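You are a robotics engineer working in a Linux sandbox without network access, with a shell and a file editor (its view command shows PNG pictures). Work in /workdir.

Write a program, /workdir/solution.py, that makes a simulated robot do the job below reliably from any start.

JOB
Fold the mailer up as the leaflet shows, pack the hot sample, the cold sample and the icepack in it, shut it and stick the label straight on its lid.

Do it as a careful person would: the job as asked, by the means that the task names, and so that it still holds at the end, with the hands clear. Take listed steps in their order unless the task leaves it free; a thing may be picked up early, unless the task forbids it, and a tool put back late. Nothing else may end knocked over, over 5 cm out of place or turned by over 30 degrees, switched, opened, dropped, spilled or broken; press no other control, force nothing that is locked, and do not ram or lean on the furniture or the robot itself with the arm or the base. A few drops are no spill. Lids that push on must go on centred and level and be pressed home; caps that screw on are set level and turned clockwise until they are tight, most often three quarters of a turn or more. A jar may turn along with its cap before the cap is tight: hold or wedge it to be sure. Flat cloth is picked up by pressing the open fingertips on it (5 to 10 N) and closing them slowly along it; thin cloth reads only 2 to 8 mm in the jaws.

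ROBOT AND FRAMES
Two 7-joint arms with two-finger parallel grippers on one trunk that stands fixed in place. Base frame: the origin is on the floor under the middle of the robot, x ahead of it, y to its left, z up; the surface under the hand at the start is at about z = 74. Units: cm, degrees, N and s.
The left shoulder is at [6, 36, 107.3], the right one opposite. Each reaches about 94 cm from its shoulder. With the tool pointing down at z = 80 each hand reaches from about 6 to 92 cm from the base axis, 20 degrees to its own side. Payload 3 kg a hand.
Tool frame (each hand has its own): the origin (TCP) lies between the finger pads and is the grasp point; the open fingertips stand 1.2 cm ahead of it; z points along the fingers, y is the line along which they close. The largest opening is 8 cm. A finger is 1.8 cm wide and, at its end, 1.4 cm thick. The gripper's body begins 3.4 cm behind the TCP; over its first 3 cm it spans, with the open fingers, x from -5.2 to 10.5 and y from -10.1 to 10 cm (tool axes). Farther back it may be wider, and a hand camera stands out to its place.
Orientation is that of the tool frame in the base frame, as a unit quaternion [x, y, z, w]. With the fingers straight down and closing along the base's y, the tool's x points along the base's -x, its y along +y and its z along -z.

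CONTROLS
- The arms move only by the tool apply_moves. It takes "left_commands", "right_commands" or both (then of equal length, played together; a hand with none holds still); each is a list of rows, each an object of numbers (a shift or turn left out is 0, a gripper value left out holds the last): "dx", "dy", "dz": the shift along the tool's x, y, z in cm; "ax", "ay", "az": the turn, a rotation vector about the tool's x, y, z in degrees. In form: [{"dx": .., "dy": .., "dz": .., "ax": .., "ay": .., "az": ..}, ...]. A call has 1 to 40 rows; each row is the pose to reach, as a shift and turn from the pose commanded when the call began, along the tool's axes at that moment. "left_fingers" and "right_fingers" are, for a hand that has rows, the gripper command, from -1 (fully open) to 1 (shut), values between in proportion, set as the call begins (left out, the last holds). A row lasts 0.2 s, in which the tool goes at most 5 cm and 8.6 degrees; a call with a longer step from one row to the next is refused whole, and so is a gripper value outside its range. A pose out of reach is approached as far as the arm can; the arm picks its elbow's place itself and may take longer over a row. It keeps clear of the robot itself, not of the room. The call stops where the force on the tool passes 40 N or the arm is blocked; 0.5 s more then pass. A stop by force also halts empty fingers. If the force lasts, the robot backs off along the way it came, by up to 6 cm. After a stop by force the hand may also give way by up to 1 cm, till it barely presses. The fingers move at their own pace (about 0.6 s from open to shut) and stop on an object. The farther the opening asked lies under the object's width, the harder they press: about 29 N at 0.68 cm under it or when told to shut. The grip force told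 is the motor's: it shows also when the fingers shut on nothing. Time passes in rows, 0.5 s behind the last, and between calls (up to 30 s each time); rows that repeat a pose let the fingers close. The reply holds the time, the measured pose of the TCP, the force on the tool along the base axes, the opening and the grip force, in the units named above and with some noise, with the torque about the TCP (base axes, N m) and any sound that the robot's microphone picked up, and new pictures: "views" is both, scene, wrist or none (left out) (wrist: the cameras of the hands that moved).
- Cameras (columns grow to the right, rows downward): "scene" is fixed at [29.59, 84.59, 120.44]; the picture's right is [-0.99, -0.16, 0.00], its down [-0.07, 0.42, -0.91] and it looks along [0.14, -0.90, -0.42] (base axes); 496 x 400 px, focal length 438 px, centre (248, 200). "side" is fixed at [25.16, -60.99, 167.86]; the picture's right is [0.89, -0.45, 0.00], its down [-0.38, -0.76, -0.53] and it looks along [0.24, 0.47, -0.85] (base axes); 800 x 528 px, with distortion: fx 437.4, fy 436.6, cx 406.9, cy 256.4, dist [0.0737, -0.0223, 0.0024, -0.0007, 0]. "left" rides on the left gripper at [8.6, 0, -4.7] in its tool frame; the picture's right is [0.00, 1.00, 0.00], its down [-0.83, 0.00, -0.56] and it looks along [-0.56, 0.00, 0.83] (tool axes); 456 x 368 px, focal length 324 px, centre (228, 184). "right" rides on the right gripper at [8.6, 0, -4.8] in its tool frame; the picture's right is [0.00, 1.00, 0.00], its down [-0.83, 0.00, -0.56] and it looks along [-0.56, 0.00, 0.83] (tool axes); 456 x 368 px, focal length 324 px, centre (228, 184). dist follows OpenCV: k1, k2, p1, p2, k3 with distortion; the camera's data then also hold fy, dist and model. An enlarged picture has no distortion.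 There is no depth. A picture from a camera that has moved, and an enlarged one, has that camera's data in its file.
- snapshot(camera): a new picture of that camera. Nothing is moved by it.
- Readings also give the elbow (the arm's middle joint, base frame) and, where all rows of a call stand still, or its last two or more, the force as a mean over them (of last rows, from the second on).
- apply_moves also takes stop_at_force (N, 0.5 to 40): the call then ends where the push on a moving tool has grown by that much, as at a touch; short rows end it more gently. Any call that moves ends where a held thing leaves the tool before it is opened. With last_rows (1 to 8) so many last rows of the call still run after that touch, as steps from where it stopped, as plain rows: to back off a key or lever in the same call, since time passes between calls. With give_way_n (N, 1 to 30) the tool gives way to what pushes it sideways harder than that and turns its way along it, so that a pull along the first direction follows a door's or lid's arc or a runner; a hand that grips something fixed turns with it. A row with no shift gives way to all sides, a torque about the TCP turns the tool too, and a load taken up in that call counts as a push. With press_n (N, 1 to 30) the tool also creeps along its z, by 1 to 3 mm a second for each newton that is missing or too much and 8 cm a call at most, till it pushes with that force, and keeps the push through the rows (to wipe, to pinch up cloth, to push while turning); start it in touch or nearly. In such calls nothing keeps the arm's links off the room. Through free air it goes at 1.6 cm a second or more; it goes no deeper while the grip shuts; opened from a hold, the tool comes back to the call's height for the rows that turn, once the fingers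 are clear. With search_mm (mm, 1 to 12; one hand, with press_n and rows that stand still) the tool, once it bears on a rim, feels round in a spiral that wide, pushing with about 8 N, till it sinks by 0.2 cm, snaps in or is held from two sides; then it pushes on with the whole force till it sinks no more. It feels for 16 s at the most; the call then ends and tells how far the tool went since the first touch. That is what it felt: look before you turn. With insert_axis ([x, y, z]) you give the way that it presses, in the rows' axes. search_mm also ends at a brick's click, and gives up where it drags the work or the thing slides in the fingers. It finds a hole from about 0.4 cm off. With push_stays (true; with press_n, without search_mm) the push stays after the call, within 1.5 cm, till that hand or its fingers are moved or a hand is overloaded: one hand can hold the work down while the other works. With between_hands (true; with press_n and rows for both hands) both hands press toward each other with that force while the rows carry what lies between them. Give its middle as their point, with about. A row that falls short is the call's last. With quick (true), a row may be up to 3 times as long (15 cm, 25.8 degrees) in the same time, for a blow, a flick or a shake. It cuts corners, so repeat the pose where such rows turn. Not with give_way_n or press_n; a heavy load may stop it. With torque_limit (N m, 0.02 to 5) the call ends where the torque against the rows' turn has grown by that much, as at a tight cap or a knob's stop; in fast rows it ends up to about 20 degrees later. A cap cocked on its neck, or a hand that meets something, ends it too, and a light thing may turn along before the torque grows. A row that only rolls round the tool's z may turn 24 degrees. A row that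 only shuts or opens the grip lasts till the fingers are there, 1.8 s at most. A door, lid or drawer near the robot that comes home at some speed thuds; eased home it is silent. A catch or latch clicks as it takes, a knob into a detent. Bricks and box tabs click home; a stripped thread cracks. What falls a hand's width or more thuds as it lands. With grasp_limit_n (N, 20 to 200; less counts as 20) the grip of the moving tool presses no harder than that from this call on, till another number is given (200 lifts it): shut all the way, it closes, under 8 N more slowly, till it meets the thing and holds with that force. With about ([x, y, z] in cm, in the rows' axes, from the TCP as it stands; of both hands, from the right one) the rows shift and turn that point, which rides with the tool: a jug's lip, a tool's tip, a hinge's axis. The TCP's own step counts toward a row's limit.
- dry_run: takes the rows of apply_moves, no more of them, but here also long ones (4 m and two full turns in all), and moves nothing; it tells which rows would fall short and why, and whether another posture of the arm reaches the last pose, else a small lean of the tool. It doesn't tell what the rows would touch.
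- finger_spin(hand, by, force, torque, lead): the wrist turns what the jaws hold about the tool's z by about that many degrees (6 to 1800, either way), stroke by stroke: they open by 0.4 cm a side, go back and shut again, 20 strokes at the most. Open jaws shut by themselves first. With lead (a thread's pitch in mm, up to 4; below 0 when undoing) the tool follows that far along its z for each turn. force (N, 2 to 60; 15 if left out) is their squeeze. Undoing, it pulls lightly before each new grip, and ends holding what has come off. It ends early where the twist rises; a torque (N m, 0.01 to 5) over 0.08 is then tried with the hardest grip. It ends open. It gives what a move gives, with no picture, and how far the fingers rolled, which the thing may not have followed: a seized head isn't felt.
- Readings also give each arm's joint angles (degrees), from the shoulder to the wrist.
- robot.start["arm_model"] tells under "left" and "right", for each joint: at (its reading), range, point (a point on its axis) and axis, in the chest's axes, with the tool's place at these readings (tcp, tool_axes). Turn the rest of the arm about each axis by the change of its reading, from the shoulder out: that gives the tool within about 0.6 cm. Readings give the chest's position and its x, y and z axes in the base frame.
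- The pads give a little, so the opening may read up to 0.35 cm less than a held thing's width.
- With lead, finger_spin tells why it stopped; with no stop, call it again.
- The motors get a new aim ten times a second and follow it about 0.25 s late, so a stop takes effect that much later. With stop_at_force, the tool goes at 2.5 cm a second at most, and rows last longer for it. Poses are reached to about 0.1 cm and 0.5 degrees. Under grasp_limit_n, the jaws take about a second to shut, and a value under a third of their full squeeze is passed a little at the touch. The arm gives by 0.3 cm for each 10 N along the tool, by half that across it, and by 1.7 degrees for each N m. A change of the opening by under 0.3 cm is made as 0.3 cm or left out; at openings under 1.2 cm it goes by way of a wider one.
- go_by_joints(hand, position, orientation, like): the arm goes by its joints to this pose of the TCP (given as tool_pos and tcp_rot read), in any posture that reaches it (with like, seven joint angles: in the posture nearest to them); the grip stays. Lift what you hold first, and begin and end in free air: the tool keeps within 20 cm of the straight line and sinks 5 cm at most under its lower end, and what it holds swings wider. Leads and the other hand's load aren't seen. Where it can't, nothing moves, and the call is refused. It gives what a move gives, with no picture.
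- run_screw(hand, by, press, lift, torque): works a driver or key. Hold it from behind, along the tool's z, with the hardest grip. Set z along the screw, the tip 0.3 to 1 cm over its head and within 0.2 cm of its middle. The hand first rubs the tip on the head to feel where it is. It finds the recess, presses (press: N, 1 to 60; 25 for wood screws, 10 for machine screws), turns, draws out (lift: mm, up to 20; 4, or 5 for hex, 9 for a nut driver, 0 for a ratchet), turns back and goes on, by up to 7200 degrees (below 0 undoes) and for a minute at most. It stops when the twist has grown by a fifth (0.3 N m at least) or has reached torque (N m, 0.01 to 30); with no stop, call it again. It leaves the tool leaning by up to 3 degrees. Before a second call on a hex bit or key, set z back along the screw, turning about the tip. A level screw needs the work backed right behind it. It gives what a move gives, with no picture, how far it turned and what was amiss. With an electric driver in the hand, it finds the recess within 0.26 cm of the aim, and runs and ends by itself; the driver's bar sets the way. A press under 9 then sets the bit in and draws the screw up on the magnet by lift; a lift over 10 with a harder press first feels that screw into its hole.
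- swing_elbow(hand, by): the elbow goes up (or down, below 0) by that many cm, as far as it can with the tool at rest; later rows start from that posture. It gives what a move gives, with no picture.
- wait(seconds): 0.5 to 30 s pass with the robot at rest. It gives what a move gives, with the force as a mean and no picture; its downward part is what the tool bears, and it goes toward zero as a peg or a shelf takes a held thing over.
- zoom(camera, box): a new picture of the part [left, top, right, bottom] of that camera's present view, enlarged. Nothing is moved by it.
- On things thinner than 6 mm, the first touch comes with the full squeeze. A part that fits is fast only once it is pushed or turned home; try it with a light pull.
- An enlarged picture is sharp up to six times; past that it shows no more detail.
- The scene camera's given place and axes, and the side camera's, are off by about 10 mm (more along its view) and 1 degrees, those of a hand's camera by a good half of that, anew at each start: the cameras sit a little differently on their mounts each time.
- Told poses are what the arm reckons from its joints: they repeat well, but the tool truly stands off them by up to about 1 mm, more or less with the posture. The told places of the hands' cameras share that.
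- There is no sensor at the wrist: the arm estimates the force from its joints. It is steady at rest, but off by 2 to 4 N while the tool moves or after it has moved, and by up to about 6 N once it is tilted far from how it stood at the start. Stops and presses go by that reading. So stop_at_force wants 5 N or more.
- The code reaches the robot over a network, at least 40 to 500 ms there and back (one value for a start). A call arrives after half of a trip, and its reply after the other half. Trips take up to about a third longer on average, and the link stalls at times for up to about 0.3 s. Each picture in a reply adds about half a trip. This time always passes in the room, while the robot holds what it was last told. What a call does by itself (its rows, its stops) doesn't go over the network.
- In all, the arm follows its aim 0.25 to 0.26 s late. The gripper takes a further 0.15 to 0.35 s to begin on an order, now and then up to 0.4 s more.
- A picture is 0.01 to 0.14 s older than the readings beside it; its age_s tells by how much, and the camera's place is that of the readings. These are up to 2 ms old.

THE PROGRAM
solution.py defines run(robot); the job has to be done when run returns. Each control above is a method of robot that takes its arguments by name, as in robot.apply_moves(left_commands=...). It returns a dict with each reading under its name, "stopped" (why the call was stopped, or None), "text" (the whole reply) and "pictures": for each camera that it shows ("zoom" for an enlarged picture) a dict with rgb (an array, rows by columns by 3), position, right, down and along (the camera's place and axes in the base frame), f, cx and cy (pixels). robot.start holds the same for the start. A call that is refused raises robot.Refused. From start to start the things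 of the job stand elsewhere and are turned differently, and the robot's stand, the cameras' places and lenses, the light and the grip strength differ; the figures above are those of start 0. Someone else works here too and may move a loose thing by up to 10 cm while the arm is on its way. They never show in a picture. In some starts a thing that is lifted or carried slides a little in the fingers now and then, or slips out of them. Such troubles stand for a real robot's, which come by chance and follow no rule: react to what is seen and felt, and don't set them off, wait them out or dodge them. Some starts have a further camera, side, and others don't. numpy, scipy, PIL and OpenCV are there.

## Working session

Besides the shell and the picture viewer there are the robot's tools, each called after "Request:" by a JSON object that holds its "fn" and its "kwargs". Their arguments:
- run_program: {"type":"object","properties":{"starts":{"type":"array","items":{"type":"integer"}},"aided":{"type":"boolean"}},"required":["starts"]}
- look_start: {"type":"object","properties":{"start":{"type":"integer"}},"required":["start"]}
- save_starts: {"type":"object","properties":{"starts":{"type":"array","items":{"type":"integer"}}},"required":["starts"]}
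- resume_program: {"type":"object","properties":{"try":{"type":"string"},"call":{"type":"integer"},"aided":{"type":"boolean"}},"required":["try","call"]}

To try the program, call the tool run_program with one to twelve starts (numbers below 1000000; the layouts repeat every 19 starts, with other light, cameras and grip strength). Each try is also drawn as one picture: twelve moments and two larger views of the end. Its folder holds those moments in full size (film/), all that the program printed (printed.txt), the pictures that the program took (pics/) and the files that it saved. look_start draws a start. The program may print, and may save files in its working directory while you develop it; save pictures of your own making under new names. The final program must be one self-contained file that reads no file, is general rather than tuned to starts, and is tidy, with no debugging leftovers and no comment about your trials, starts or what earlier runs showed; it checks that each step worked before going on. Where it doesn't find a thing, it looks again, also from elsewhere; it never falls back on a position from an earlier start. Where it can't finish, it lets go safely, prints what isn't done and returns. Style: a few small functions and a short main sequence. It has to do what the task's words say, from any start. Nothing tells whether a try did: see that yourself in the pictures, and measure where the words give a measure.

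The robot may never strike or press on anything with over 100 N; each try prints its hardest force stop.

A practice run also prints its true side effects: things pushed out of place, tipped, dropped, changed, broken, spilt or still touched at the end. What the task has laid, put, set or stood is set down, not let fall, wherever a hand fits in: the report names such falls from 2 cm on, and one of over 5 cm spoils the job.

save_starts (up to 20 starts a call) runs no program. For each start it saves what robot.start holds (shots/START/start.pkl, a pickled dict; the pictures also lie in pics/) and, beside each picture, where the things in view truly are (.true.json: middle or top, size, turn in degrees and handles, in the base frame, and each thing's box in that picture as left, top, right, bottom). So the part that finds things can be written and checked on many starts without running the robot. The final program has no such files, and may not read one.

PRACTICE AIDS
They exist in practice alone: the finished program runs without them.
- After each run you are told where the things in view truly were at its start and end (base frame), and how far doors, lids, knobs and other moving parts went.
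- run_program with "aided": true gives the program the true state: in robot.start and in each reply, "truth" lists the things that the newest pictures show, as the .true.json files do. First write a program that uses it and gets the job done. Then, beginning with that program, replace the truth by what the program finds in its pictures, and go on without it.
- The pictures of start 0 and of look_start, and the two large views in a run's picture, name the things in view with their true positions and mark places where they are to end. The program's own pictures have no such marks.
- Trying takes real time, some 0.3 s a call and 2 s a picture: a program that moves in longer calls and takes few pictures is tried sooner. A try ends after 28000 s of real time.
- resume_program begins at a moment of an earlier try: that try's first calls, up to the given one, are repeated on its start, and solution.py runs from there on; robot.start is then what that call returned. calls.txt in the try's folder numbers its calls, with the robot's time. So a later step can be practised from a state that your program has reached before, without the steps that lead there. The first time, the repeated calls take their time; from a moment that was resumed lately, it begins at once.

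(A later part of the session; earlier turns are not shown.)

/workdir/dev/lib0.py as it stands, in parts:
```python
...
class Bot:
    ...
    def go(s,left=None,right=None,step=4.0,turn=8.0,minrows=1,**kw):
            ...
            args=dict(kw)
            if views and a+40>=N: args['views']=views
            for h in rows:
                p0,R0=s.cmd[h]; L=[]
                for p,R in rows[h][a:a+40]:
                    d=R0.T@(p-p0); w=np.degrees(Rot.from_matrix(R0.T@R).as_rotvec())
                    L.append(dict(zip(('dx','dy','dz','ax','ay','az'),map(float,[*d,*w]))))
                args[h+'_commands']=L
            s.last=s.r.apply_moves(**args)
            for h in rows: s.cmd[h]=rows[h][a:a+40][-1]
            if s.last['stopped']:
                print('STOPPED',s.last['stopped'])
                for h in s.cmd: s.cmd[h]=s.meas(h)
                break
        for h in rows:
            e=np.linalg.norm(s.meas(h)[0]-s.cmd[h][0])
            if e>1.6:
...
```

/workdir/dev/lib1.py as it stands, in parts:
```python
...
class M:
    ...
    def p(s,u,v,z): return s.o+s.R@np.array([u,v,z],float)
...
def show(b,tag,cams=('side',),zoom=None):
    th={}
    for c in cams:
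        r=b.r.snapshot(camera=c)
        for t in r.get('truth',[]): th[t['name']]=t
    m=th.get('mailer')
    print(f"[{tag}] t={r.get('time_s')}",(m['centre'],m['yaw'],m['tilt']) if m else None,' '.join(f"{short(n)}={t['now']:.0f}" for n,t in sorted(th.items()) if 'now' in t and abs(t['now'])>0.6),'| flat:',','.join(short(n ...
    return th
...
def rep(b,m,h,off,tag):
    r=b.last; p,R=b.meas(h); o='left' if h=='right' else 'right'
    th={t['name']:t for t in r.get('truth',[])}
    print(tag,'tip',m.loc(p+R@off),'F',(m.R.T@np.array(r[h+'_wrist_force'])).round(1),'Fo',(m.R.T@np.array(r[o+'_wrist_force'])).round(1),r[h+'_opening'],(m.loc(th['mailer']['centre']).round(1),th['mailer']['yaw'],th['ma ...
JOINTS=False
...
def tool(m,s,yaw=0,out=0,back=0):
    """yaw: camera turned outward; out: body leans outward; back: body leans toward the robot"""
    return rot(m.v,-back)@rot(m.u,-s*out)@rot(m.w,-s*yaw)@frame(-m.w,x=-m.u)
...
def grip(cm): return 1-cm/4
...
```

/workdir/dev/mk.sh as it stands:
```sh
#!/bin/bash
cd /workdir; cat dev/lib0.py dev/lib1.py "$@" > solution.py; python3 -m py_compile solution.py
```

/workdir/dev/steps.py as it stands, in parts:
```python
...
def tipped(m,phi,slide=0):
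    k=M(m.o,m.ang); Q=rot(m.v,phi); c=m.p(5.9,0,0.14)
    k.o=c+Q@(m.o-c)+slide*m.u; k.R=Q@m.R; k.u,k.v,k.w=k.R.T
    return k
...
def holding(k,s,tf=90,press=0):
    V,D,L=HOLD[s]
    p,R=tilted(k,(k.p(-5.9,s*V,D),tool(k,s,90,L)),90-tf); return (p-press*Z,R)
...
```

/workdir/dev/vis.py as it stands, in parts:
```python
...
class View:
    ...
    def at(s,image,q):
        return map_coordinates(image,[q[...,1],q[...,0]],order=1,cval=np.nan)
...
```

Request:
{"fn": "resume_program", "kwargs": {"try": "077_start16", "call": 54, "aided": true}}

```text
start 16: the program ran to its end; ended at 181 s after 27 calls; force stops 0; side effects: sample box front is still touched; picture: runs/078_start16/film.png
truly, at the start (base frame, cm): mailer middle [38.5, -7.3, 74.1], turned -88.0 degrees; hot sample middle [56.5, 29.9, 75.2], turned 12.0 degrees; mailer inside top [38.9, -7.3, 74.3], turned -88.0 degrees; cold sample middle [54.6, 37.1, 75.2], turned 15.0 degrees; icepack middle [52.7, 44.4, 75.2], turned 18.0 degrees; label middle [46.2, -41.2, 81.5], turned -115.0 degrees; sample box leaflet middle [80.9, -15.8, 87.3], turned -105.0 degrees; sample tray middle [54.6, 37.1, 74.4], turned 15.0 degrees; mailer tuck flap middle [65.0, -6.6, 74.1], turned to -0.0 degrees (shut 90.0, open 0.0); mailer right lid wing middle [56.8, -18.4, 74.1], turned to 0.0 degrees (shut 90.0, open 0.0); mailer lid middle [56.4, -6.8, 74.1], turned to -0.0 degrees (shut 90.0, open 0.0); mailer right back ear middle [47.8, -19.7, 74.1], turned to 0.0 degrees (shut 90.0, open 0.0); mailer left inner wall middle [38.0, 13.1, 74.1], turned to 0.0 degrees (shut 90.0, open 0.0); mailer back wall middle [47.6, -7.1, 74.1], turned to -0.0 degrees (shut 90.0, open 0.0); mailer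 left wall top middle [38.1, 9.7, 74.1], turned to 0.0 degrees (shut 90.0, open 0.0); mailer left back ear middle [47.1, 5.5, 74.1], turned to 0.0 degrees (shut 90.0, open 0.0)
truly, at the end (base frame, cm): mailer middle [36.8, 0.0, 80.1], turned -90.0 degrees; hot sample middle [56.5, 29.9, 75.2], turned 12.0 degrees; mailer inside top [36.9, 0.0, 79.7], turned -90.0 degrees; cold sample middle [54.6, 37.1, 75.2], turned 15.0 degrees; icepack middle [52.7, 44.4, 75.2], turned 18.0 degrees; label middle [46.2, -41.2, 81.5], turned -115.0 degrees; mailer left inner wall middle [43.1, 10.7, 80.0], turned to 58.7 degrees (shut 90.0, open 0.0); mailer right front ear middle [40.1, -10.6, 83.7], turned to 76.9 degrees (shut 90.0, open 0.0); mailer left wall top middle [42.2, 13.8, 80.0], turned to 55.4 degrees (shut 90.0, open 0.0); mailer left front ear middle [40.0, 10.3, 83.7], turned to 82.9 degrees (shut 90.0, open 0.0); mailer front wall middle [39.9, 0.0, 86.3], turned to 83.8 degrees (shut 90.0, open 0.0); mailer left outer wall middle [39.3, 12.2, 80.1], turned to 55.3 degrees (shut 90.0, open 0.0); mailer left lid wing middle [48.8, 11.6, 74.2], turned to 0.0 degrees (shut 90.0, open 0.0); mailer right outer wall middle [36.9, -13.5, 80.0], turned to 0.9 degrees (shut 90.0, open 0.0); mailer right back ear middle [39.8, -10.6, 76.7], turned to 75.7 degrees (shut 90.0, open 0.0); mailer lid middle [48.8, 0.1, 74.2], turned to -0.0 degrees (shut 90.0, open 0.0)
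truly, parts that move: mailer tuck flap turns from 90 (shut) to 0 (open) degrees: -0 at the start, -0 to -0 on the way, -0 at the end; mailer right lid wing turns from 90 (shut) to 0 (open) degrees: 0 at the start, 0 to 0.4 on the way, 0.1 at the end; mailer lid turns from 90 (shut) to 0 (open) degrees: -0 at the start, -0.2 to -0 on the way, -0 at the end; mailer right back ear turns from 90 (shut) to 0 (open) degrees: 0 at the start, 0 to 148.9 on the way, 75.7 at the end; mailer left inner wall turns from 90 (shut) to 0 (open) degrees: 0 at the start, 0 to 109 on the way, 58.7 at the end; mailer back wall turns from 90 (shut) to 0 (open) degrees: -0 at the start, -0 to 88.3 on the way, 86.9 at the end; mailer left wall top turns from 90 (shut) to 0 (open) degrees: 0 at the start, 0 to 99.4 on the way, 55.4 at the end; mailer left back ear turns from 90 (shut) to 0 (open) degrees: 0 at the start, 0 to 150.2 on the way, 87.5 at the end
resumed /workdir/runs/077_start16/state.pkl
reset [19, -25, 0, 163, 0, 42, 19] [0.31, 38.01, 139.39]
tipped tip [-5.83 -6.1   3.98] F [-1.4  1.1 -1.8] Fo [-0.   1.2 -0.4] 0.28 (array([ 0. , -0.1,  0. ]), -90.0, 88) B=88.3 F=89.9  
dragged tip [-5.74 -6.07  4.07] F [-5.7  3.4  0.9] Fo [ 0.1  1.3 -0.3] 0.28 (array([0. , 0. , 0.2]), -90.0, 87) B=86.7 F=92.4  
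o 55 tip [-3.8  19.06  7.81] F [-1.5  2.3  0.4] Fo [-4.2  3.4 -0.8] 4.56 (array([0. , 0.1, 0.2]), -91.0, 86) F=85.2 Liw=5.3 Low=56.0 Lwt=6.4  
o 90 tip [-3.79 13.29 10.87] F [-1.5  3.7 -1.1] Fo [-6.7  3.3 -0.5] 4.54 (array([0. , 0. , 0.2]), -91.0, 87) F=87.1 Liw=5.0 Low=90.4 Lwt=6.6  
flat tip [-0.56  8.28  7.12] F [-1.9  1.7  1.2] Fo [-7.   3.2 -1.8] 4.56 (array([0. , 0. , 0.1]), -91.0, 87) F=87.2 Liw=9.5 Low=90.4 Lwt=79.1  
w 5.3 tip [-0.49  7.87  4.07] F [-0.7 -0.2  1.5] Fo [-6.8  3.2 -2.3] 5.28 (array([ 0.,  0., -0.]), -90.0, 87) B=86.7 F=87.5 Liw=18.8 Low=90.4 Lwt=99.3  
w 2.0 tip [-0.52  9.4   2.32] F [ 1.3 -5.   2.5] Fo [-6.5  4.1 -3.1] 2.26 (array([ 0.,  0., -0.]), -90.0, 87) F=87.3 Liw=63.2 Low=89.1 Lwt=97.9  
shut tip [-0.5   9.7   2.53] F [ 0.3 -2.8  3.3] Fo [-7.6  4.1 -4.4] 1.6 (array([ 0. ,  0.1, -0.1]), -90.0, 87) F=87.0 Liw=91.2 Low=89.3 Lwt=78.1  
twist tip [-0.49  9.96  2.41] F [ 0.4 -0.8 -2.6] Fo [-9.6  3.  -3.9] 0.9 (array([ 0. ,  0. , -0.3]), -90.0, 90) F=84.5 Liw=109.0 Low=89.9 Lwt=71.1  
light tip [-0.52  9.94  2.52] F [ 1.3  0.6 -0.6] Fo [-7.6  6.1 -2.6] 1.2 (array([ 0. ,  0.1, -0.3]), -90.0, 90) F=84.3 Liw=104.9 Low=89.6 Lwt=70.3  
palm 2.15 tip [-0.54  9.95  2.29] F [1.8 1.  0.7] Fo [-8.2  5.6 -4.3] 1.2 (array([ 0. ,  0.1, -0.4]), -90.0, 90) F=84.3 Liw=105.2 Low=89.7 Lwt=70.1  
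palm 1.9 tip [-0.54  9.92  2.08] F [0.5 2.1 2.6] Fo [-8.4  5.2 -5. ] 1.2 (array([-0.1,  0. , -0.5]), -89.0, 90) F=84.4 Liw=105.8 Low=90.0 Lwt=69.6  
palm 1.65 tip [-0.54  9.94  1.82] F [0.9 0.1 2.8] Fo [-7.9  6.2 -5.3] 1.2 (array([-0.1,  0. , -0.7]), -89.0, 90) F=84.3 Liw=106.4 Low=90.0 Lwt=69.4  
out tip [-0.53 10.    8.26] F [ 0.6  1.4 -0.4] Fo [-7.   6.  -1.7] 2.98 (array([-0.1,  0. , -0.4]), -90.0, 90) F=83.8 Liw=58.7 Low=55.4 Lwt=55.4  
[rolled] t=None ([36.8, 0.0, 80.1], -90.0, 90) F=84 Lbe=88 Lfe=83 Liw=59 Low=55 Lwt=55 Rbe=76 Rfe=77 Row=1 | flat: Lwing,lid
```

```bash
cd /workdir; tail -28 runs/078_start16/calls.txt | tr '\n' ';' | sed 's/apply_moves/m/g'; cat runs/070_start16/printed.txt | cut -c1-250; cat runs/068_start16/printed.txt | cut -c1-250
```

```text
54 133.4 s m;55 134.9 s go_by_joints;56 139.0 s m;57 140.7 s m;58 142.5 s m;59 144.5 s m;60 148.4 s m;61 149.5 s m;62 152.2 s m;63 155.8 s m;64 157.1 s m;65 158.5 s m;66 159.8 s m;67 161.1 s m;68 162.5 s m;69 163.8 s m;70 165.1 s m;71 166.8 s m;72 169.1 s m;73 171.7 s m;74 173.6 s m;75 174.8 s m;76 176.0 s m;77 177.3 s m;78 178.7 s m;79 180.0 s m;80 180.3 s snapshot;81 180.6 s snapshot;resumed /workdir/runs/069_start16/state.pkl
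pinch tip [-6.12  6.03  3.96] F [0.  1.6 0.9] Fo [-14.5   1.4  -1. ] 0.28 (array([ 0.,  0., -0.]), -87.0, 88) B=88.3 F=85.6 Low=89.6 Lwt=79.1 Rbe=73.4 Rfe=71.4  [5, 42, 21, 112, 49, 90, -63]
tf tip [-6.2   5.99  3.87] F [-6.7  2.1  0.3] Fo [ 1.2  0.4 -1.7] 0.28 (array([ 0. , -0.1, -0.2]), -87.0, 89) B=88.7 F=83.9 Low=89.6 Lwt=79.3 Rbe=73.4 Rfe=71.4  [5, 41, 21, 113, 49, 89, -64]
off right 6.62 [ 32.63 -30.01  91.49] [ 32.6  -30.02  84.87] [-43.0, -93.4, 79.1, 173.7, 82.7, 90.8, -39.2] ["right hand out of reach, approached as far as the arm can: row 6 (row 6: the arm would meet the robot's body; short by 2.6 cm and 0.0 degree
["right hand out of reach, approached as far as the arm can: row 6 (row 6: the arm would meet the robot's body; short by 2.6 cm and 0.0 degrees)"]
ABORT
resumed /workdir/runs/066_start16/state.pkl
3 tip [-0.49  9.05  3.38] F [ 0.2 -2.  -0.4] Fo [-12.9   2.2  -3.3] 3.04 (array([ 0. , -0.1,  0. ]), -87.0, 88) B=87.6 F=86.6 Liw=48.5 Low=88.6 Lwt=96.2  
0.6
deep tip [-0.46  9.04  2.32] F [ 0.  -1.   0.8] Fo [-12.9   2.3  -3.2] 3.04 (array([ 0. , -0.1, -0.1]), -87.0, 87) B=87.5 F=86.7 Liw=55.4 Low=88.9 Lwt=98.0  
0.3
2 tip [-0.46  9.36  2.35] F [-0.4 -3.7  0.5] Fo [-13.3   2.2  -3.9] 2.26 (array([ 0. , -0.1, -0.1]), -87.0, 87) B=87.5 F=86.7 Liw=63.1 Low=89.1 Lwt=97.9  
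8.4
shut tip [-0.48  9.69  2.52] F [ 2.3 -1.4  3.2] Fo [-14.6   0.8  -4.7] 1.44 (array([ 0. , -0.1, -0.1]), -87.0, 87) B=87.4 F=87.0 Liw=98.1 Low=90.4 Lwt=73.0  
24.2
shut tip [-0.48  9.78  2.51] F [ 2.3 -1.   1.5] Fo [-14.   1.  -4.] 1.28 (array([ 0. , -0.1, -0.1]), -87.0, 87) B=87.5 F=87.0 Liw=103.2 Low=90.4 Lwt=70.3  
18.9
twist tip [-0.44  9.95  2.6 ] F [1.3 2.5 1.3] Fo [-11.5   2.8   0.5] 0.9 (array([ 0. , -0.1,  0. ]), -87.0, 88) B=88.5 F=86.2 Liw=108.6 Low=90.3 Lwt=71.5  
32.3
twist tip [-0.44  9.99  2.55] F [-0.1  1.3 -0.2] Fo [-12.5   1.6   0.6] 0.9 (array([-0.1,  0. , -0.1]), -87.0, 90) B=90.0 F=84.6 Liw=108.8 Low=90.2 Lwt=71.3 Row=3.3  
31.8
lean tip [-0.47  9.95  2.38] F [ 0.5 -1.8 -2.2] Fo [-15.    4.1   0.2] 1.0 (array([-0.1,  0. , -0.1]), -86.0, 89) B=89.9 F=84.9 Liw=116.3 Low=90.2 Lwt=63.5  
31.8
open tip [-0.48  9.92  2.52] F [-0.7 -0.5  0.7] Fo [-13.2   4.8  -0.9] 2.98 (array([ 0. ,  0. , -0.2]), -86.0, 89) B=89.0 F=85.3 Liw=92.3 Low=88.6 Lwt=70.4 Row=1.4  
0.2
out tip [-0.44  9.99 10.  ] F [ 0.2 -1.1 -1.2] Fo [-13.1   4.5  -1. ] 2.96 (array([ 0. ,  0. , -0.1]), -87.0, 89) B=89.0 F=85.3 Liw=61.5 Low=51.8 Lwt=54.3 Row=1.4  
0.0
[rolled] t=None ([34.6, -6.6, 80.0], -87.0, 89) F=85 Lfe=83 Liw=62 Low=52 Lwt=54 Rbe=73 Rfe=71 Row=1 | flat: Lwing,lid,Riw
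```

```bash
cd /workdir; tail -22 runs/068_start16/solution.py | cut -c1-220
```

```text
def tip(b,m,s,SL,PH=87):
    K=lambda ph,d=0:tipped(m,ph,np.interp(ph,[10,70],[0,SL+2])+d)
    mv(b,s,[holding(K(ph),s,91,0.12) for ph in np.linspace(5,PH,17)],step=2,views='wrist'); P(b,K(PH),s,'tipped')
    mv(b,s,[holding(K(PH),s,92,0.2),holding(K(PH,-2),s,92,0.2)],step=0.5,views='wrist'); P(b,K(PH,-2),s,'dragged')
HIDE={'Rfe','Rbe','Lfe','Lbe'}; JOINTS=False
def main(b):
    m=M(*b.S['m']); s=1; k=tipped(m,87,-19); H=holding(k,-s,85,0.5); k.o=k.o+0.05*k.w
    for h in b.cmd: b.cmd[h]=b.meas(h)
    O=lambda a,z,w,back=0,out=0:at(k.p(-0.5,s*(10.3+a),z),tool(k,s,0,out,back),(0,s*w/2,1.2))
    def go(pose,f,tag,n=3):
        b.go(left=pose if isinstance(pose,list) else [pose],right=[H],left_fingers=f,minrows=n,views='wrist'); rep(b,k,'left',(0,0,1.2),tag); print(b.last['left_gripper_force'])
    go(O(0.25,3.3,3),grip(3),'3')
    go(O(0.25,2.3,3),grip(3),'deep')
    go(O(0.25,2.3,2),grip(2),'2')
    go(O(0.14,2.3,1.4),1,'shut',5)
    go(O(0.14,2.4,1.2),1,'shut',5)
    go([O(0.14,2.5,1.1,8),O(0.14,2.5,1.1,-3)],1,'twist',3)
    go([O(0.14,2.5,1.0,8),O(0.14,2.5,1.0,-3)],1,'twist',3)
    go([O(0.14,2.5,1.0,0,8)],1,'lean',3)
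    go(O(0.14,2.5,0.97),grip(3),'open',5)
    go(O(0.14,10,0.97),grip(3),'out',5)
    show(b,'rolled',('side','scene'))
```

```bash
cd /workdir; cat > dev/e62.py <<'E'
HIDE={'Rfe','Rbe','Lfe','Lbe'}; JOINTS=False
def main(b):
    m=M(*b.S['g']); s=1; k=tipped(m,87); H=holding(k,-s,86,0.6); k.o=k.o+0.0*k.w
    O=lambda a,z,w,back=0,out=0:at(k.p(-0.5,s*(10.3+a),z),tool(k,s,0,out,back),(0,s*w/2,1.2))
    def go(pose,f,tag,n=3):
        b.go(left=pose if isinstance(pose,list) else [pose],right=[H],left_fingers=f,minrows=n,views='wrist'); rep(b,k,'left',(0,0,1.2),tag); print(b.last['left_gripper_force'])
    go(O(0.14,2.5,1.3,0,4),1,'shut',5)
    for i in range(3):
        go([O(0.14,2.6,1.0,6,4),O(0.14,2.6,1.0,-2,4),O(0.14,2.6,1.0,0,4)],1,'twist',2)
        if b.last['left_opening']<1.0: break
    for out in (0,-5,-10,-14):
        go([O(0.14+0.012*out,2.6,1.0,0,out)],1,f'lean {out}',3)
    go(O(0.14,2.5,0.97,0,-8),grip(3),'open',3)
    go(O(0.14,8.2,0.97,22),grip(3),'out',5)
    show(b,'rolled',('side','scene'))
E
dev/mk.sh dev/vis.py dev/steps.py dev/e62.py
```

```text
(no output)
```

Request:
{"fn": "resume_program", "kwargs": {"try": "078_start16", "call": 71, "aided": true}}

```text
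start 16: the program ran to its end; ended at 181 s after 10 calls; force stops 0; side effects: sample box front is still touched; picture: runs/079_start16/film.png
truly, at the start (base frame, cm): mailer middle [38.5, -7.3, 74.1], turned -88.0 degrees; hot sample middle [56.5, 29.9, 75.2], turned 12.0 degrees; mailer inside top [38.9, -7.3, 74.3], turned -88.0 degrees; cold sample middle [54.6, 37.1, 75.2], turned 15.0 degrees; icepack middle [52.7, 44.4, 75.2], turned 18.0 degrees; label middle [46.2, -41.2, 81.5], turned -115.0 degrees; sample box leaflet middle [80.9, -15.8, 87.3], turned -105.0 degrees; sample tray middle [54.6, 37.1, 74.4], turned 15.0 degrees; mailer tuck flap middle [65.0, -6.6, 74.1], turned to -0.0 degrees (shut 90.0, open 0.0); mailer right lid wing middle [56.8, -18.4, 74.1], turned to 0.0 degrees (shut 90.0, open 0.0); mailer lid middle [56.4, -6.8, 74.1], turned to -0.0 degrees (shut 90.0, open 0.0); mailer right back ear middle [47.8, -19.7, 74.1], turned to 0.0 degrees (shut 90.0, open 0.0); mailer left inner wall middle [38.0, 13.1, 74.1], turned to 0.0 degrees (shut 90.0, open 0.0); mailer back wall middle [47.6, -7.1, 74.1], turned to -0.0 degrees (shut 90.0, open 0.0); mailer left wall top middle [38.1, 9.7, 74.1], turned to 0.0 degrees (shut 90.0, open 0.0); mailer left back ear middle [47.1, 5.5, 74.1], turned to 0.0 degrees (shut 90.0, open 0.0)
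truly, at the end (base frame, cm): mailer middle [37.1, -0.1, 80.0], turned -90.0 degrees; hot sample middle [56.5, 29.9, 75.2], turned 12.0 degrees; mailer inside top [37.3, -0.1, 79.6], turned -90.0 degrees; cold sample middle [54.6, 37.1, 75.2], turned 15.0 degrees; icepack middle [52.7, 44.4, 75.2], turned 18.0 degrees; label middle [46.2, -41.2, 81.5], turned -115.0 degrees; mailer left wall top middle [43.5, 9.9, 80.3], turned to 82.6 degrees (shut 90.0, open 0.0); mailer right front ear middle [40.0, -10.7, 83.6], turned to 76.9 degrees (shut 90.0, open 0.0); mailer left inner wall middle [40.5, 9.5, 80.2], turned to 96.7 degrees (shut 90.0, open 0.0); mailer left outer wall middle [40.3, 10.2, 80.2], turned to 89.6 degrees (shut 90.0, open 0.0); mailer left front ear middle [40.1, 9.9, 83.5], turned to 89.5 degrees (shut 90.0, open 0.0); mailer front wall middle [40.0, -0.1, 86.1], turned to 88.5 degrees (shut 90.0, open 0.0); mailer left lid wing middle [49.5, 11.4, 74.2], turned to 0.0 degrees (shut 90.0, open 0.0); mailer right outer wall middle [37.1, -13.6, 80.0], turned to 0.8 degrees (shut 90.0, open 0.0); mailer right back ear middle [40.3, -10.8, 76.7], turned to 75.7 degrees (shut 90.0, open 0.0); mailer lid middle [49.4, -0.2, 74.2], turned to -0.0 degrees (shut 90.0, open 0.0)
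truly, parts that move: mailer tuck flap turns from 90 (shut) to 0 (open) degrees: -0 at the start, -0 to -0 on the way, -0 at the end; mailer right lid wing turns from 90 (shut) to 0 (open) degrees: 0 at the start, 0 to 0.1 on the way, 0.1 at the end; mailer lid turns from 90 (shut) to 0 (open) degrees: -0 at the start, -0.2 to -0 on the way, -0 at the end; mailer right back ear turns from 90 (shut) to 0 (open) degrees: 0 at the start, 0 to 75.8 on the way, 75.7 at the end; mailer left inner wall turns from 90 (shut) to 0 (open) degrees: 0 at the start, 0 to 109.8 on the way, 96.7 at the end; mailer back wall turns from 90 (shut) to 0 (open) degrees: -0 at the start, -0 to 88.3 on the way, 86.9 at the end; mailer left wall top turns from 90 (shut) to 0 (open) degrees: 0 at the start, 0 to 99.4 on the way, 82.6 at the end; mailer left back ear turns from 90 (shut) to 0 (open) degrees: 0 at the start, 0 to 90 on the way, 89.5 at the end
resumed /workdir/runs/078_start16/state.pkl
shut tip [-0.52  9.84  2.62] F [1.2 1.4 0.4] Fo [-12.    3.9  -3.4] 1.36 (array([0. , 0.1, 0. ]), -90.0, 87) F=88.3 Liw=98.1 Low=89.3 Lwt=74.1  
24.8
twist tip [-0.55  9.97  2.58] F [-0.2  1.7 -3.6] Fo [-10.2   4.3  -2. ] 0.94 (array([0., 0., 0.]), -90.0, 87) F=88.2 Liw=109.8 Low=89.9 Lwt=70.2  
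31.9
lean 0 tip [-0.55 10.    2.63] F [-0.4  2.2  0. ] Fo [-11.    3.5  -2.5] 0.9 (array([0., 0., 0.]), -90.0, 87) F=88.4 Liw=106.2 Low=90.0 Lwt=74.0  
31.2
lean -5 tip [-0.55 10.03  2.75] F [-0.6  4.8  0.9] Fo [-11.3   2.5  -2.6] 0.96 (array([0. , 0. , 0.1]), -90.0, 87) F=88.4 Liw=101.7 Low=90.4 Lwt=78.6  
31.7
  TEXT 175.8 ['heard: click, click']
lean -10 tip [-0.54 10.04  2.73] F [-0.5  7.2  3.3] Fo [-12.1   0.6  -3.3] 1.08 (array([0., 0., 0.]), -90.0, 87) F=88.4 Liw=99.5 Low=90.4 Lwt=80.9 ['heard: click, click'] 
32.3
lean -14 tip [-0.54 10.04  2.72] F [-0.3 10.1  2.2] Fo [-11.2  -1.1  -3.1] 1.2 (array([ 0. , -0.1,  0. ]), -91.0, 87) F=88.5 Liw=97.8 Low=90.4 Lwt=82.6  
32.1
open tip [-0.49  9.92  2.44] F [-0.4 -1.8  0.9] Fo [-9.8  0.1 -1.7] 3.02 (array([ 0. , -0.1,  0. ]), -90.0, 88) F=88.5 Liw=96.7 Low=89.6 Lwt=82.6  
0.1
out tip [-0.54  9.97  8.21] F [-0.8  0.6 -1.6] Fo [-9.1 -0.4 -1.7] 3.02 (array([ 0. , -0.1,  0. ]), -90.0, 88) F=88.5 Liw=96.7 Low=89.6 Lwt=82.6  
0.1
[rolled] t=None ([37.1, -0.1, 80.0], -90.0, 88) F=88 Lbe=90 Lfe=90 Liw=97 Low=90 Lwt=83 Rbe=76 Rfe=77 Row=1 | flat: Lwing,lid
```

```bash
cd /workdir; ls dev; cat dev/lib0.py dev/lib1.py; cat dev/mk.sh
```

```text
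arms.py
e18.py
e19.py
e24.py
e25.py
e26.py
e27.py
e30.py
e31.py
e32.py
e33.py
e34.py
e35.py
e36.py
e37.py
e38.py
e39.py
e40.py
e41.py
e42.py
e43.py
e44.py
e45.py
e46.py
e47.py
e48.py
e49.py
e50.py
e51.py
e52.py
e53.py
e54.py
e55.py
e56.py
e57.py
e58.py
e59.py
e60.py
e61.py
e62.py
emu.py
kin.py
layouts.py
lib0.py
lib1.py
mk.sh
mont.py
ortho.py
steps.py
t1.py
t2.py
vis.py
import numpy as np
from scipy.spatial.transform import Rotation as Rot, Slerp
np.set_printoptions(precision=2,suppress=True,linewidth=200)
def unit(v):
    v=np.asarray(v,float); return v/np.linalg.norm(v)
def frame(z,x=None,y=None):
    z=unit(z)
    if x is not None:
        x=unit(np.asarray(x,float)-z*np.dot(x,z)); y=np.cross(z,x)
    else:
        y=unit(np.asarray(y,float)-z*np.dot(y,z)); x=np.cross(y,z)
    return np.column_stack([x,y,z])
class Bot:
    def __init__(s,robot):
        s.r=robot; s.last=robot.start
        s.cmd={h:s.meas(h) for h in('left','right')}
    def meas(s,h):
        return np.array(s.last[h+'_tool_pos'],float),Rot.from_quat(s.last[h+'_tcp_rot']).as_matrix()
    def go(s,left=None,right=None,step=4.0,turn=8.0,minrows=1,**kw):
        """paths: list of (p,R) waypoints"""
        paths={h:p for h,p in(('left',left),('right',right)) if p is not None}
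        n=max(len(p) for p in paths.values())
        for h in paths: paths[h]=[s.cmd[h]]+list(paths[h])+[paths[h][-1]]*(n-len(paths[h]))
        rows={h:[] for h in paths}
        for i in range(n):
            k=minrows
            for h,P in paths.items():
                k=max(k,int(np.ceil(np.linalg.norm(np.subtract(P[i+1][0],P[i][0]))/step)),int(np.ceil(np.degrees(Rot.from_matrix(P[i][1].T@P[i+1][1]).magnitude())/turn)))
            for h,P in paths.items():
                rv=Rot.from_matrix(P[i][1].T@P[i+1][1]).as_rotvec()
                for j in range(1,k+1):
                    t=j/k
                    rows[h].append((np.array(P[i][0])*(1-t)+np.array(P[i+1][0])*t,P[i][1]@Rot.from_rotvec(rv*t).as_matrix()))
        N=len(next(iter(rows.values())))
        views=kw.pop('views',None)
        for a in range(0,N,40):
            args=dict(kw)
            if views and a+40>=N: args['views']=views
            for h in rows:
                p0,R0=s.cmd[h]; L=[]
                for p,R in rows[h][a:a+40]:
                    d=R0.T@(p-p0); w=np.degrees(Rot.from_matrix(R0.T@R).as_rotvec())
                    L.append(dict(zip(('dx','dy','dz','ax','ay','az'),map(float,[*d,*w]))))
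                args[h+'_commands']=L
            s.last=s.r.apply_moves(**args)
            for h in rows: s.cmd[h]=rows[h][a:a+40][-1]
            if s.last['stopped']:
                print('STOPPED',s.last['stopped'])
                for h in s.cmd: s.cmd[h]=s.meas(h)
                break
        for h in rows:
            e=np.linalg.norm(s.meas(h)[0]-s.cmd[h][0])
            if e>1.6:
                print('off',h,round(e,2),s.meas(h)[0],s.cmd[h][0],s.last[h+'_joint angles'],[l for l in s.last['text'].split('\n') if len(l)>70])
                s.cmd[h]=s.meas(h)
        return s.last
Z=np.array([0,0,1.])
def rot(axis,deg): return Rot.from_rotvec(unit(axis)*np.radians(deg)).as_matrix()
class M:
    def __init__(s,c,ang,z=74.0):
        s.o=np.array([c[0],c[1],z]); s.R=rot(Z,ang); s.u=s.R[:,0]; s.v=s.R[:,1]; s.w=s.R[:,2]; s.ang=ang
    def p(s,u,v,z): return s.o+s.R@np.array([u,v,z],float)
    def loc(s,P): return s.R.T@(np.asarray(P)-s.o)
def truthM(r):
    t=[t for t in r['truth'] if t['name']=='mailer'][0]
    return M(t['centre'],t['yaw']+90)
def at(P,R,off=(0,0,1.2)): return (np.asarray(P,float)-R@np.asarray(off,float),R)
SH={'mailer front wall':'F','mailer back wall':'B','mailer lid':'lid','mailer tuck flap':'tuck'}
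def short(n):
    if n in SH: return SH[n]
    w=n.split()[1:]
    return w[0][0].upper()+{'front ear':'fe','back ear':'be','outer wall':'ow','wall top':'wt','inner wall':'iw','lid wing':'wing'}[' '.join(w[1:])]
def show(b,tag,cams=('side',),zoom=None):
    th={}
    for c in cams:
        r=b.r.snapshot(camera=c)
        for t in r.get('truth',[]): th[t['name']]=t
    m=th.get('mailer')
    print(f"[{tag}] t={r.get('time_s')}",(m['centre'],m['yaw'],m['tilt']) if m else None,' '.join(f"{short(n)}={t['now']:.0f}" for n,t in sorted(th.items()) if 'now' in t and abs(t['now'])>0.6),'| flat:',','.join(short(n) for n,t in sorted(th.items()) if 'now' in t and abs(t['now'])<=0.6))
    return th
def forces(b,tag=''):
    r=b.last
    print('  ',tag,'L',np.array(r['left_tool_pos']),r['left_wrist_force'],'R',np.array(r['right_tool_pos']),r['right_wrist_force'],r['left_opening'],r['right_opening'], [k for k in r if 'sound' in k or 'heard' in k], [l for l in r['text'].split('\n') if 'click' in l or 'sound' in l or 'heard' in l])
def rep(b,m,h,off,tag):
    r=b.last; p,R=b.meas(h); o='left' if h=='right' else 'right'
    th={t['name']:t for t in r.get('truth',[])}
    print(tag,'tip',m.loc(p+R@off),'F',(m.R.T@np.array(r[h+'_wrist_force'])).round(1),'Fo',(m.R.T@np.array(r[o+'_wrist_force'])).round(1),r[h+'_opening'],(m.loc(th['mailer']['centre']).round(1),th['mailer']['yaw'],th['mailer']['tilt']) if 'mailer' in th else '',' '.join(f"{short(n)}={t['now']:.1f}" for n,t in sorted(th.items()) if 'now' in t and abs(t['now'])>1.2 and short(n) not in HIDE),[l for l in r['text'].split('\n') if 'click' in l or 'sound' in l or 'heard' in l] or '',np.round(r[h+'_joint angles']).astype(int).tolist() if JOINTS else '')
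JOINTS=False
def rows_for(b,h,poses):
    p0,R0=b.cmd[h]; L=[]
    for p,R in poses:
        d=R0.T@(np.asarray(p)-p0); w=np.degrees(Rot.from_matrix(R0.T@R).as_rotvec())
        L.append(dict(zip(('dx','dy','dz','ax','ay','az'),map(float,[*d,*w]))))
    return L
def ori(h,yaw,lean,leandir):
    """yaw: camera azimuth turned outward from 'toward the robot'; lean of the body toward azimuth leandir (deg, mirrored for the right)"""
    s=1 if h=='left' else -1
    R=rot(Z,-s*yaw)@frame(-Z,x=[-1,0,0])
    d=np.array([np.cos(np.radians(leandir)),s*np.sin(np.radians(leandir)),0])
    return rot(np.cross(Z,d),lean)@R
def now(b,cams=('side','scene')):
    for c in cams:
        r=b.r.snapshot(camera=c)
        if any(t['name']=='mailer' for t in r['truth']): return truthM(r)
class Fail(Exception): pass
def ok(b):
    if b.last['stopped'] or 'out of reach' in b.last['text']: print([l for l in b.last['text'].split('\n') if len(l)>70 and 'chest' not in l]); raise Fail()
import pickle,glob,copy
def run(robot):
    b=Bot(robot); b.S={}; log=[]
    if robot.start['time_s']>0:
        best=None
        for f in sorted(glob.glob('/workdir/runs/*/state.pkl')):
            for t,me,cmd,S in pickle.load(open(f,'rb')):
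                if t<=robot.start['time_s']+0.01 and robot.start['time_s']-t<5 and all(np.linalg.norm(me[h]-b.meas(h)[0])<0.12 for h in me): best=(f,cmd,S)
        if best: b.cmd=dict(best[1]); b.S=best[2]
        print('resumed',best and best[0])
    go=b.go
    def logged(**k):
        r=go(**k); note()
        odd=[l for l in r['text'].split('\n') if l and not l.startswith(('time_s','left_','right_','chest','stops so','stopped in','left joints','right joints')) and 'png' not in l]
        if odd: print('  TEXT',r['time_s'],odd)
        return r
    def note(): log.append((b.last['time_s'],{h:b.meas(h)[0] for h in b.cmd},dict(b.cmd),copy.deepcopy(b.S)))
    b.go=logged; b.note=note
    try: main(b)
    except Fail: print('ABORT')
    finally: pickle.dump(log,open('state.pkl','wb'))
def ang(b,name,cams=('side','scene','left','right')):
    for c in cams:
        for t in b.r.snapshot(camera=c)['truth']:
            if t['name']=='mailer '+name: return t['now']
def sc(a): a=np.radians(a); return np.sin(a),np.cos(a)
HAND={1:'left',-1:'right'}
def tool(m,s,yaw=0,out=0,back=0):
    """yaw: camera turned outward; out: body leans outward; back: body leans toward the robot"""
    return rot(m.v,-back)@rot(m.u,-s*out)@rot(m.w,-s*yaw)@frame(-m.w,x=-m.u)
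def mv(b,s,path,fingers=None,**kw):
    if fingers is not None: kw[HAND[s]+'_fingers']=fingers
    b.go(**{HAND[s]:path},**kw)
    return b.last
def grip(cm): return 1-cm/4
HIDE=set()
#!/bin/bash
cd /workdir; cat dev/lib0.py dev/lib1.py "$@" > solution.py; python3 -m py_compile solution.py
```

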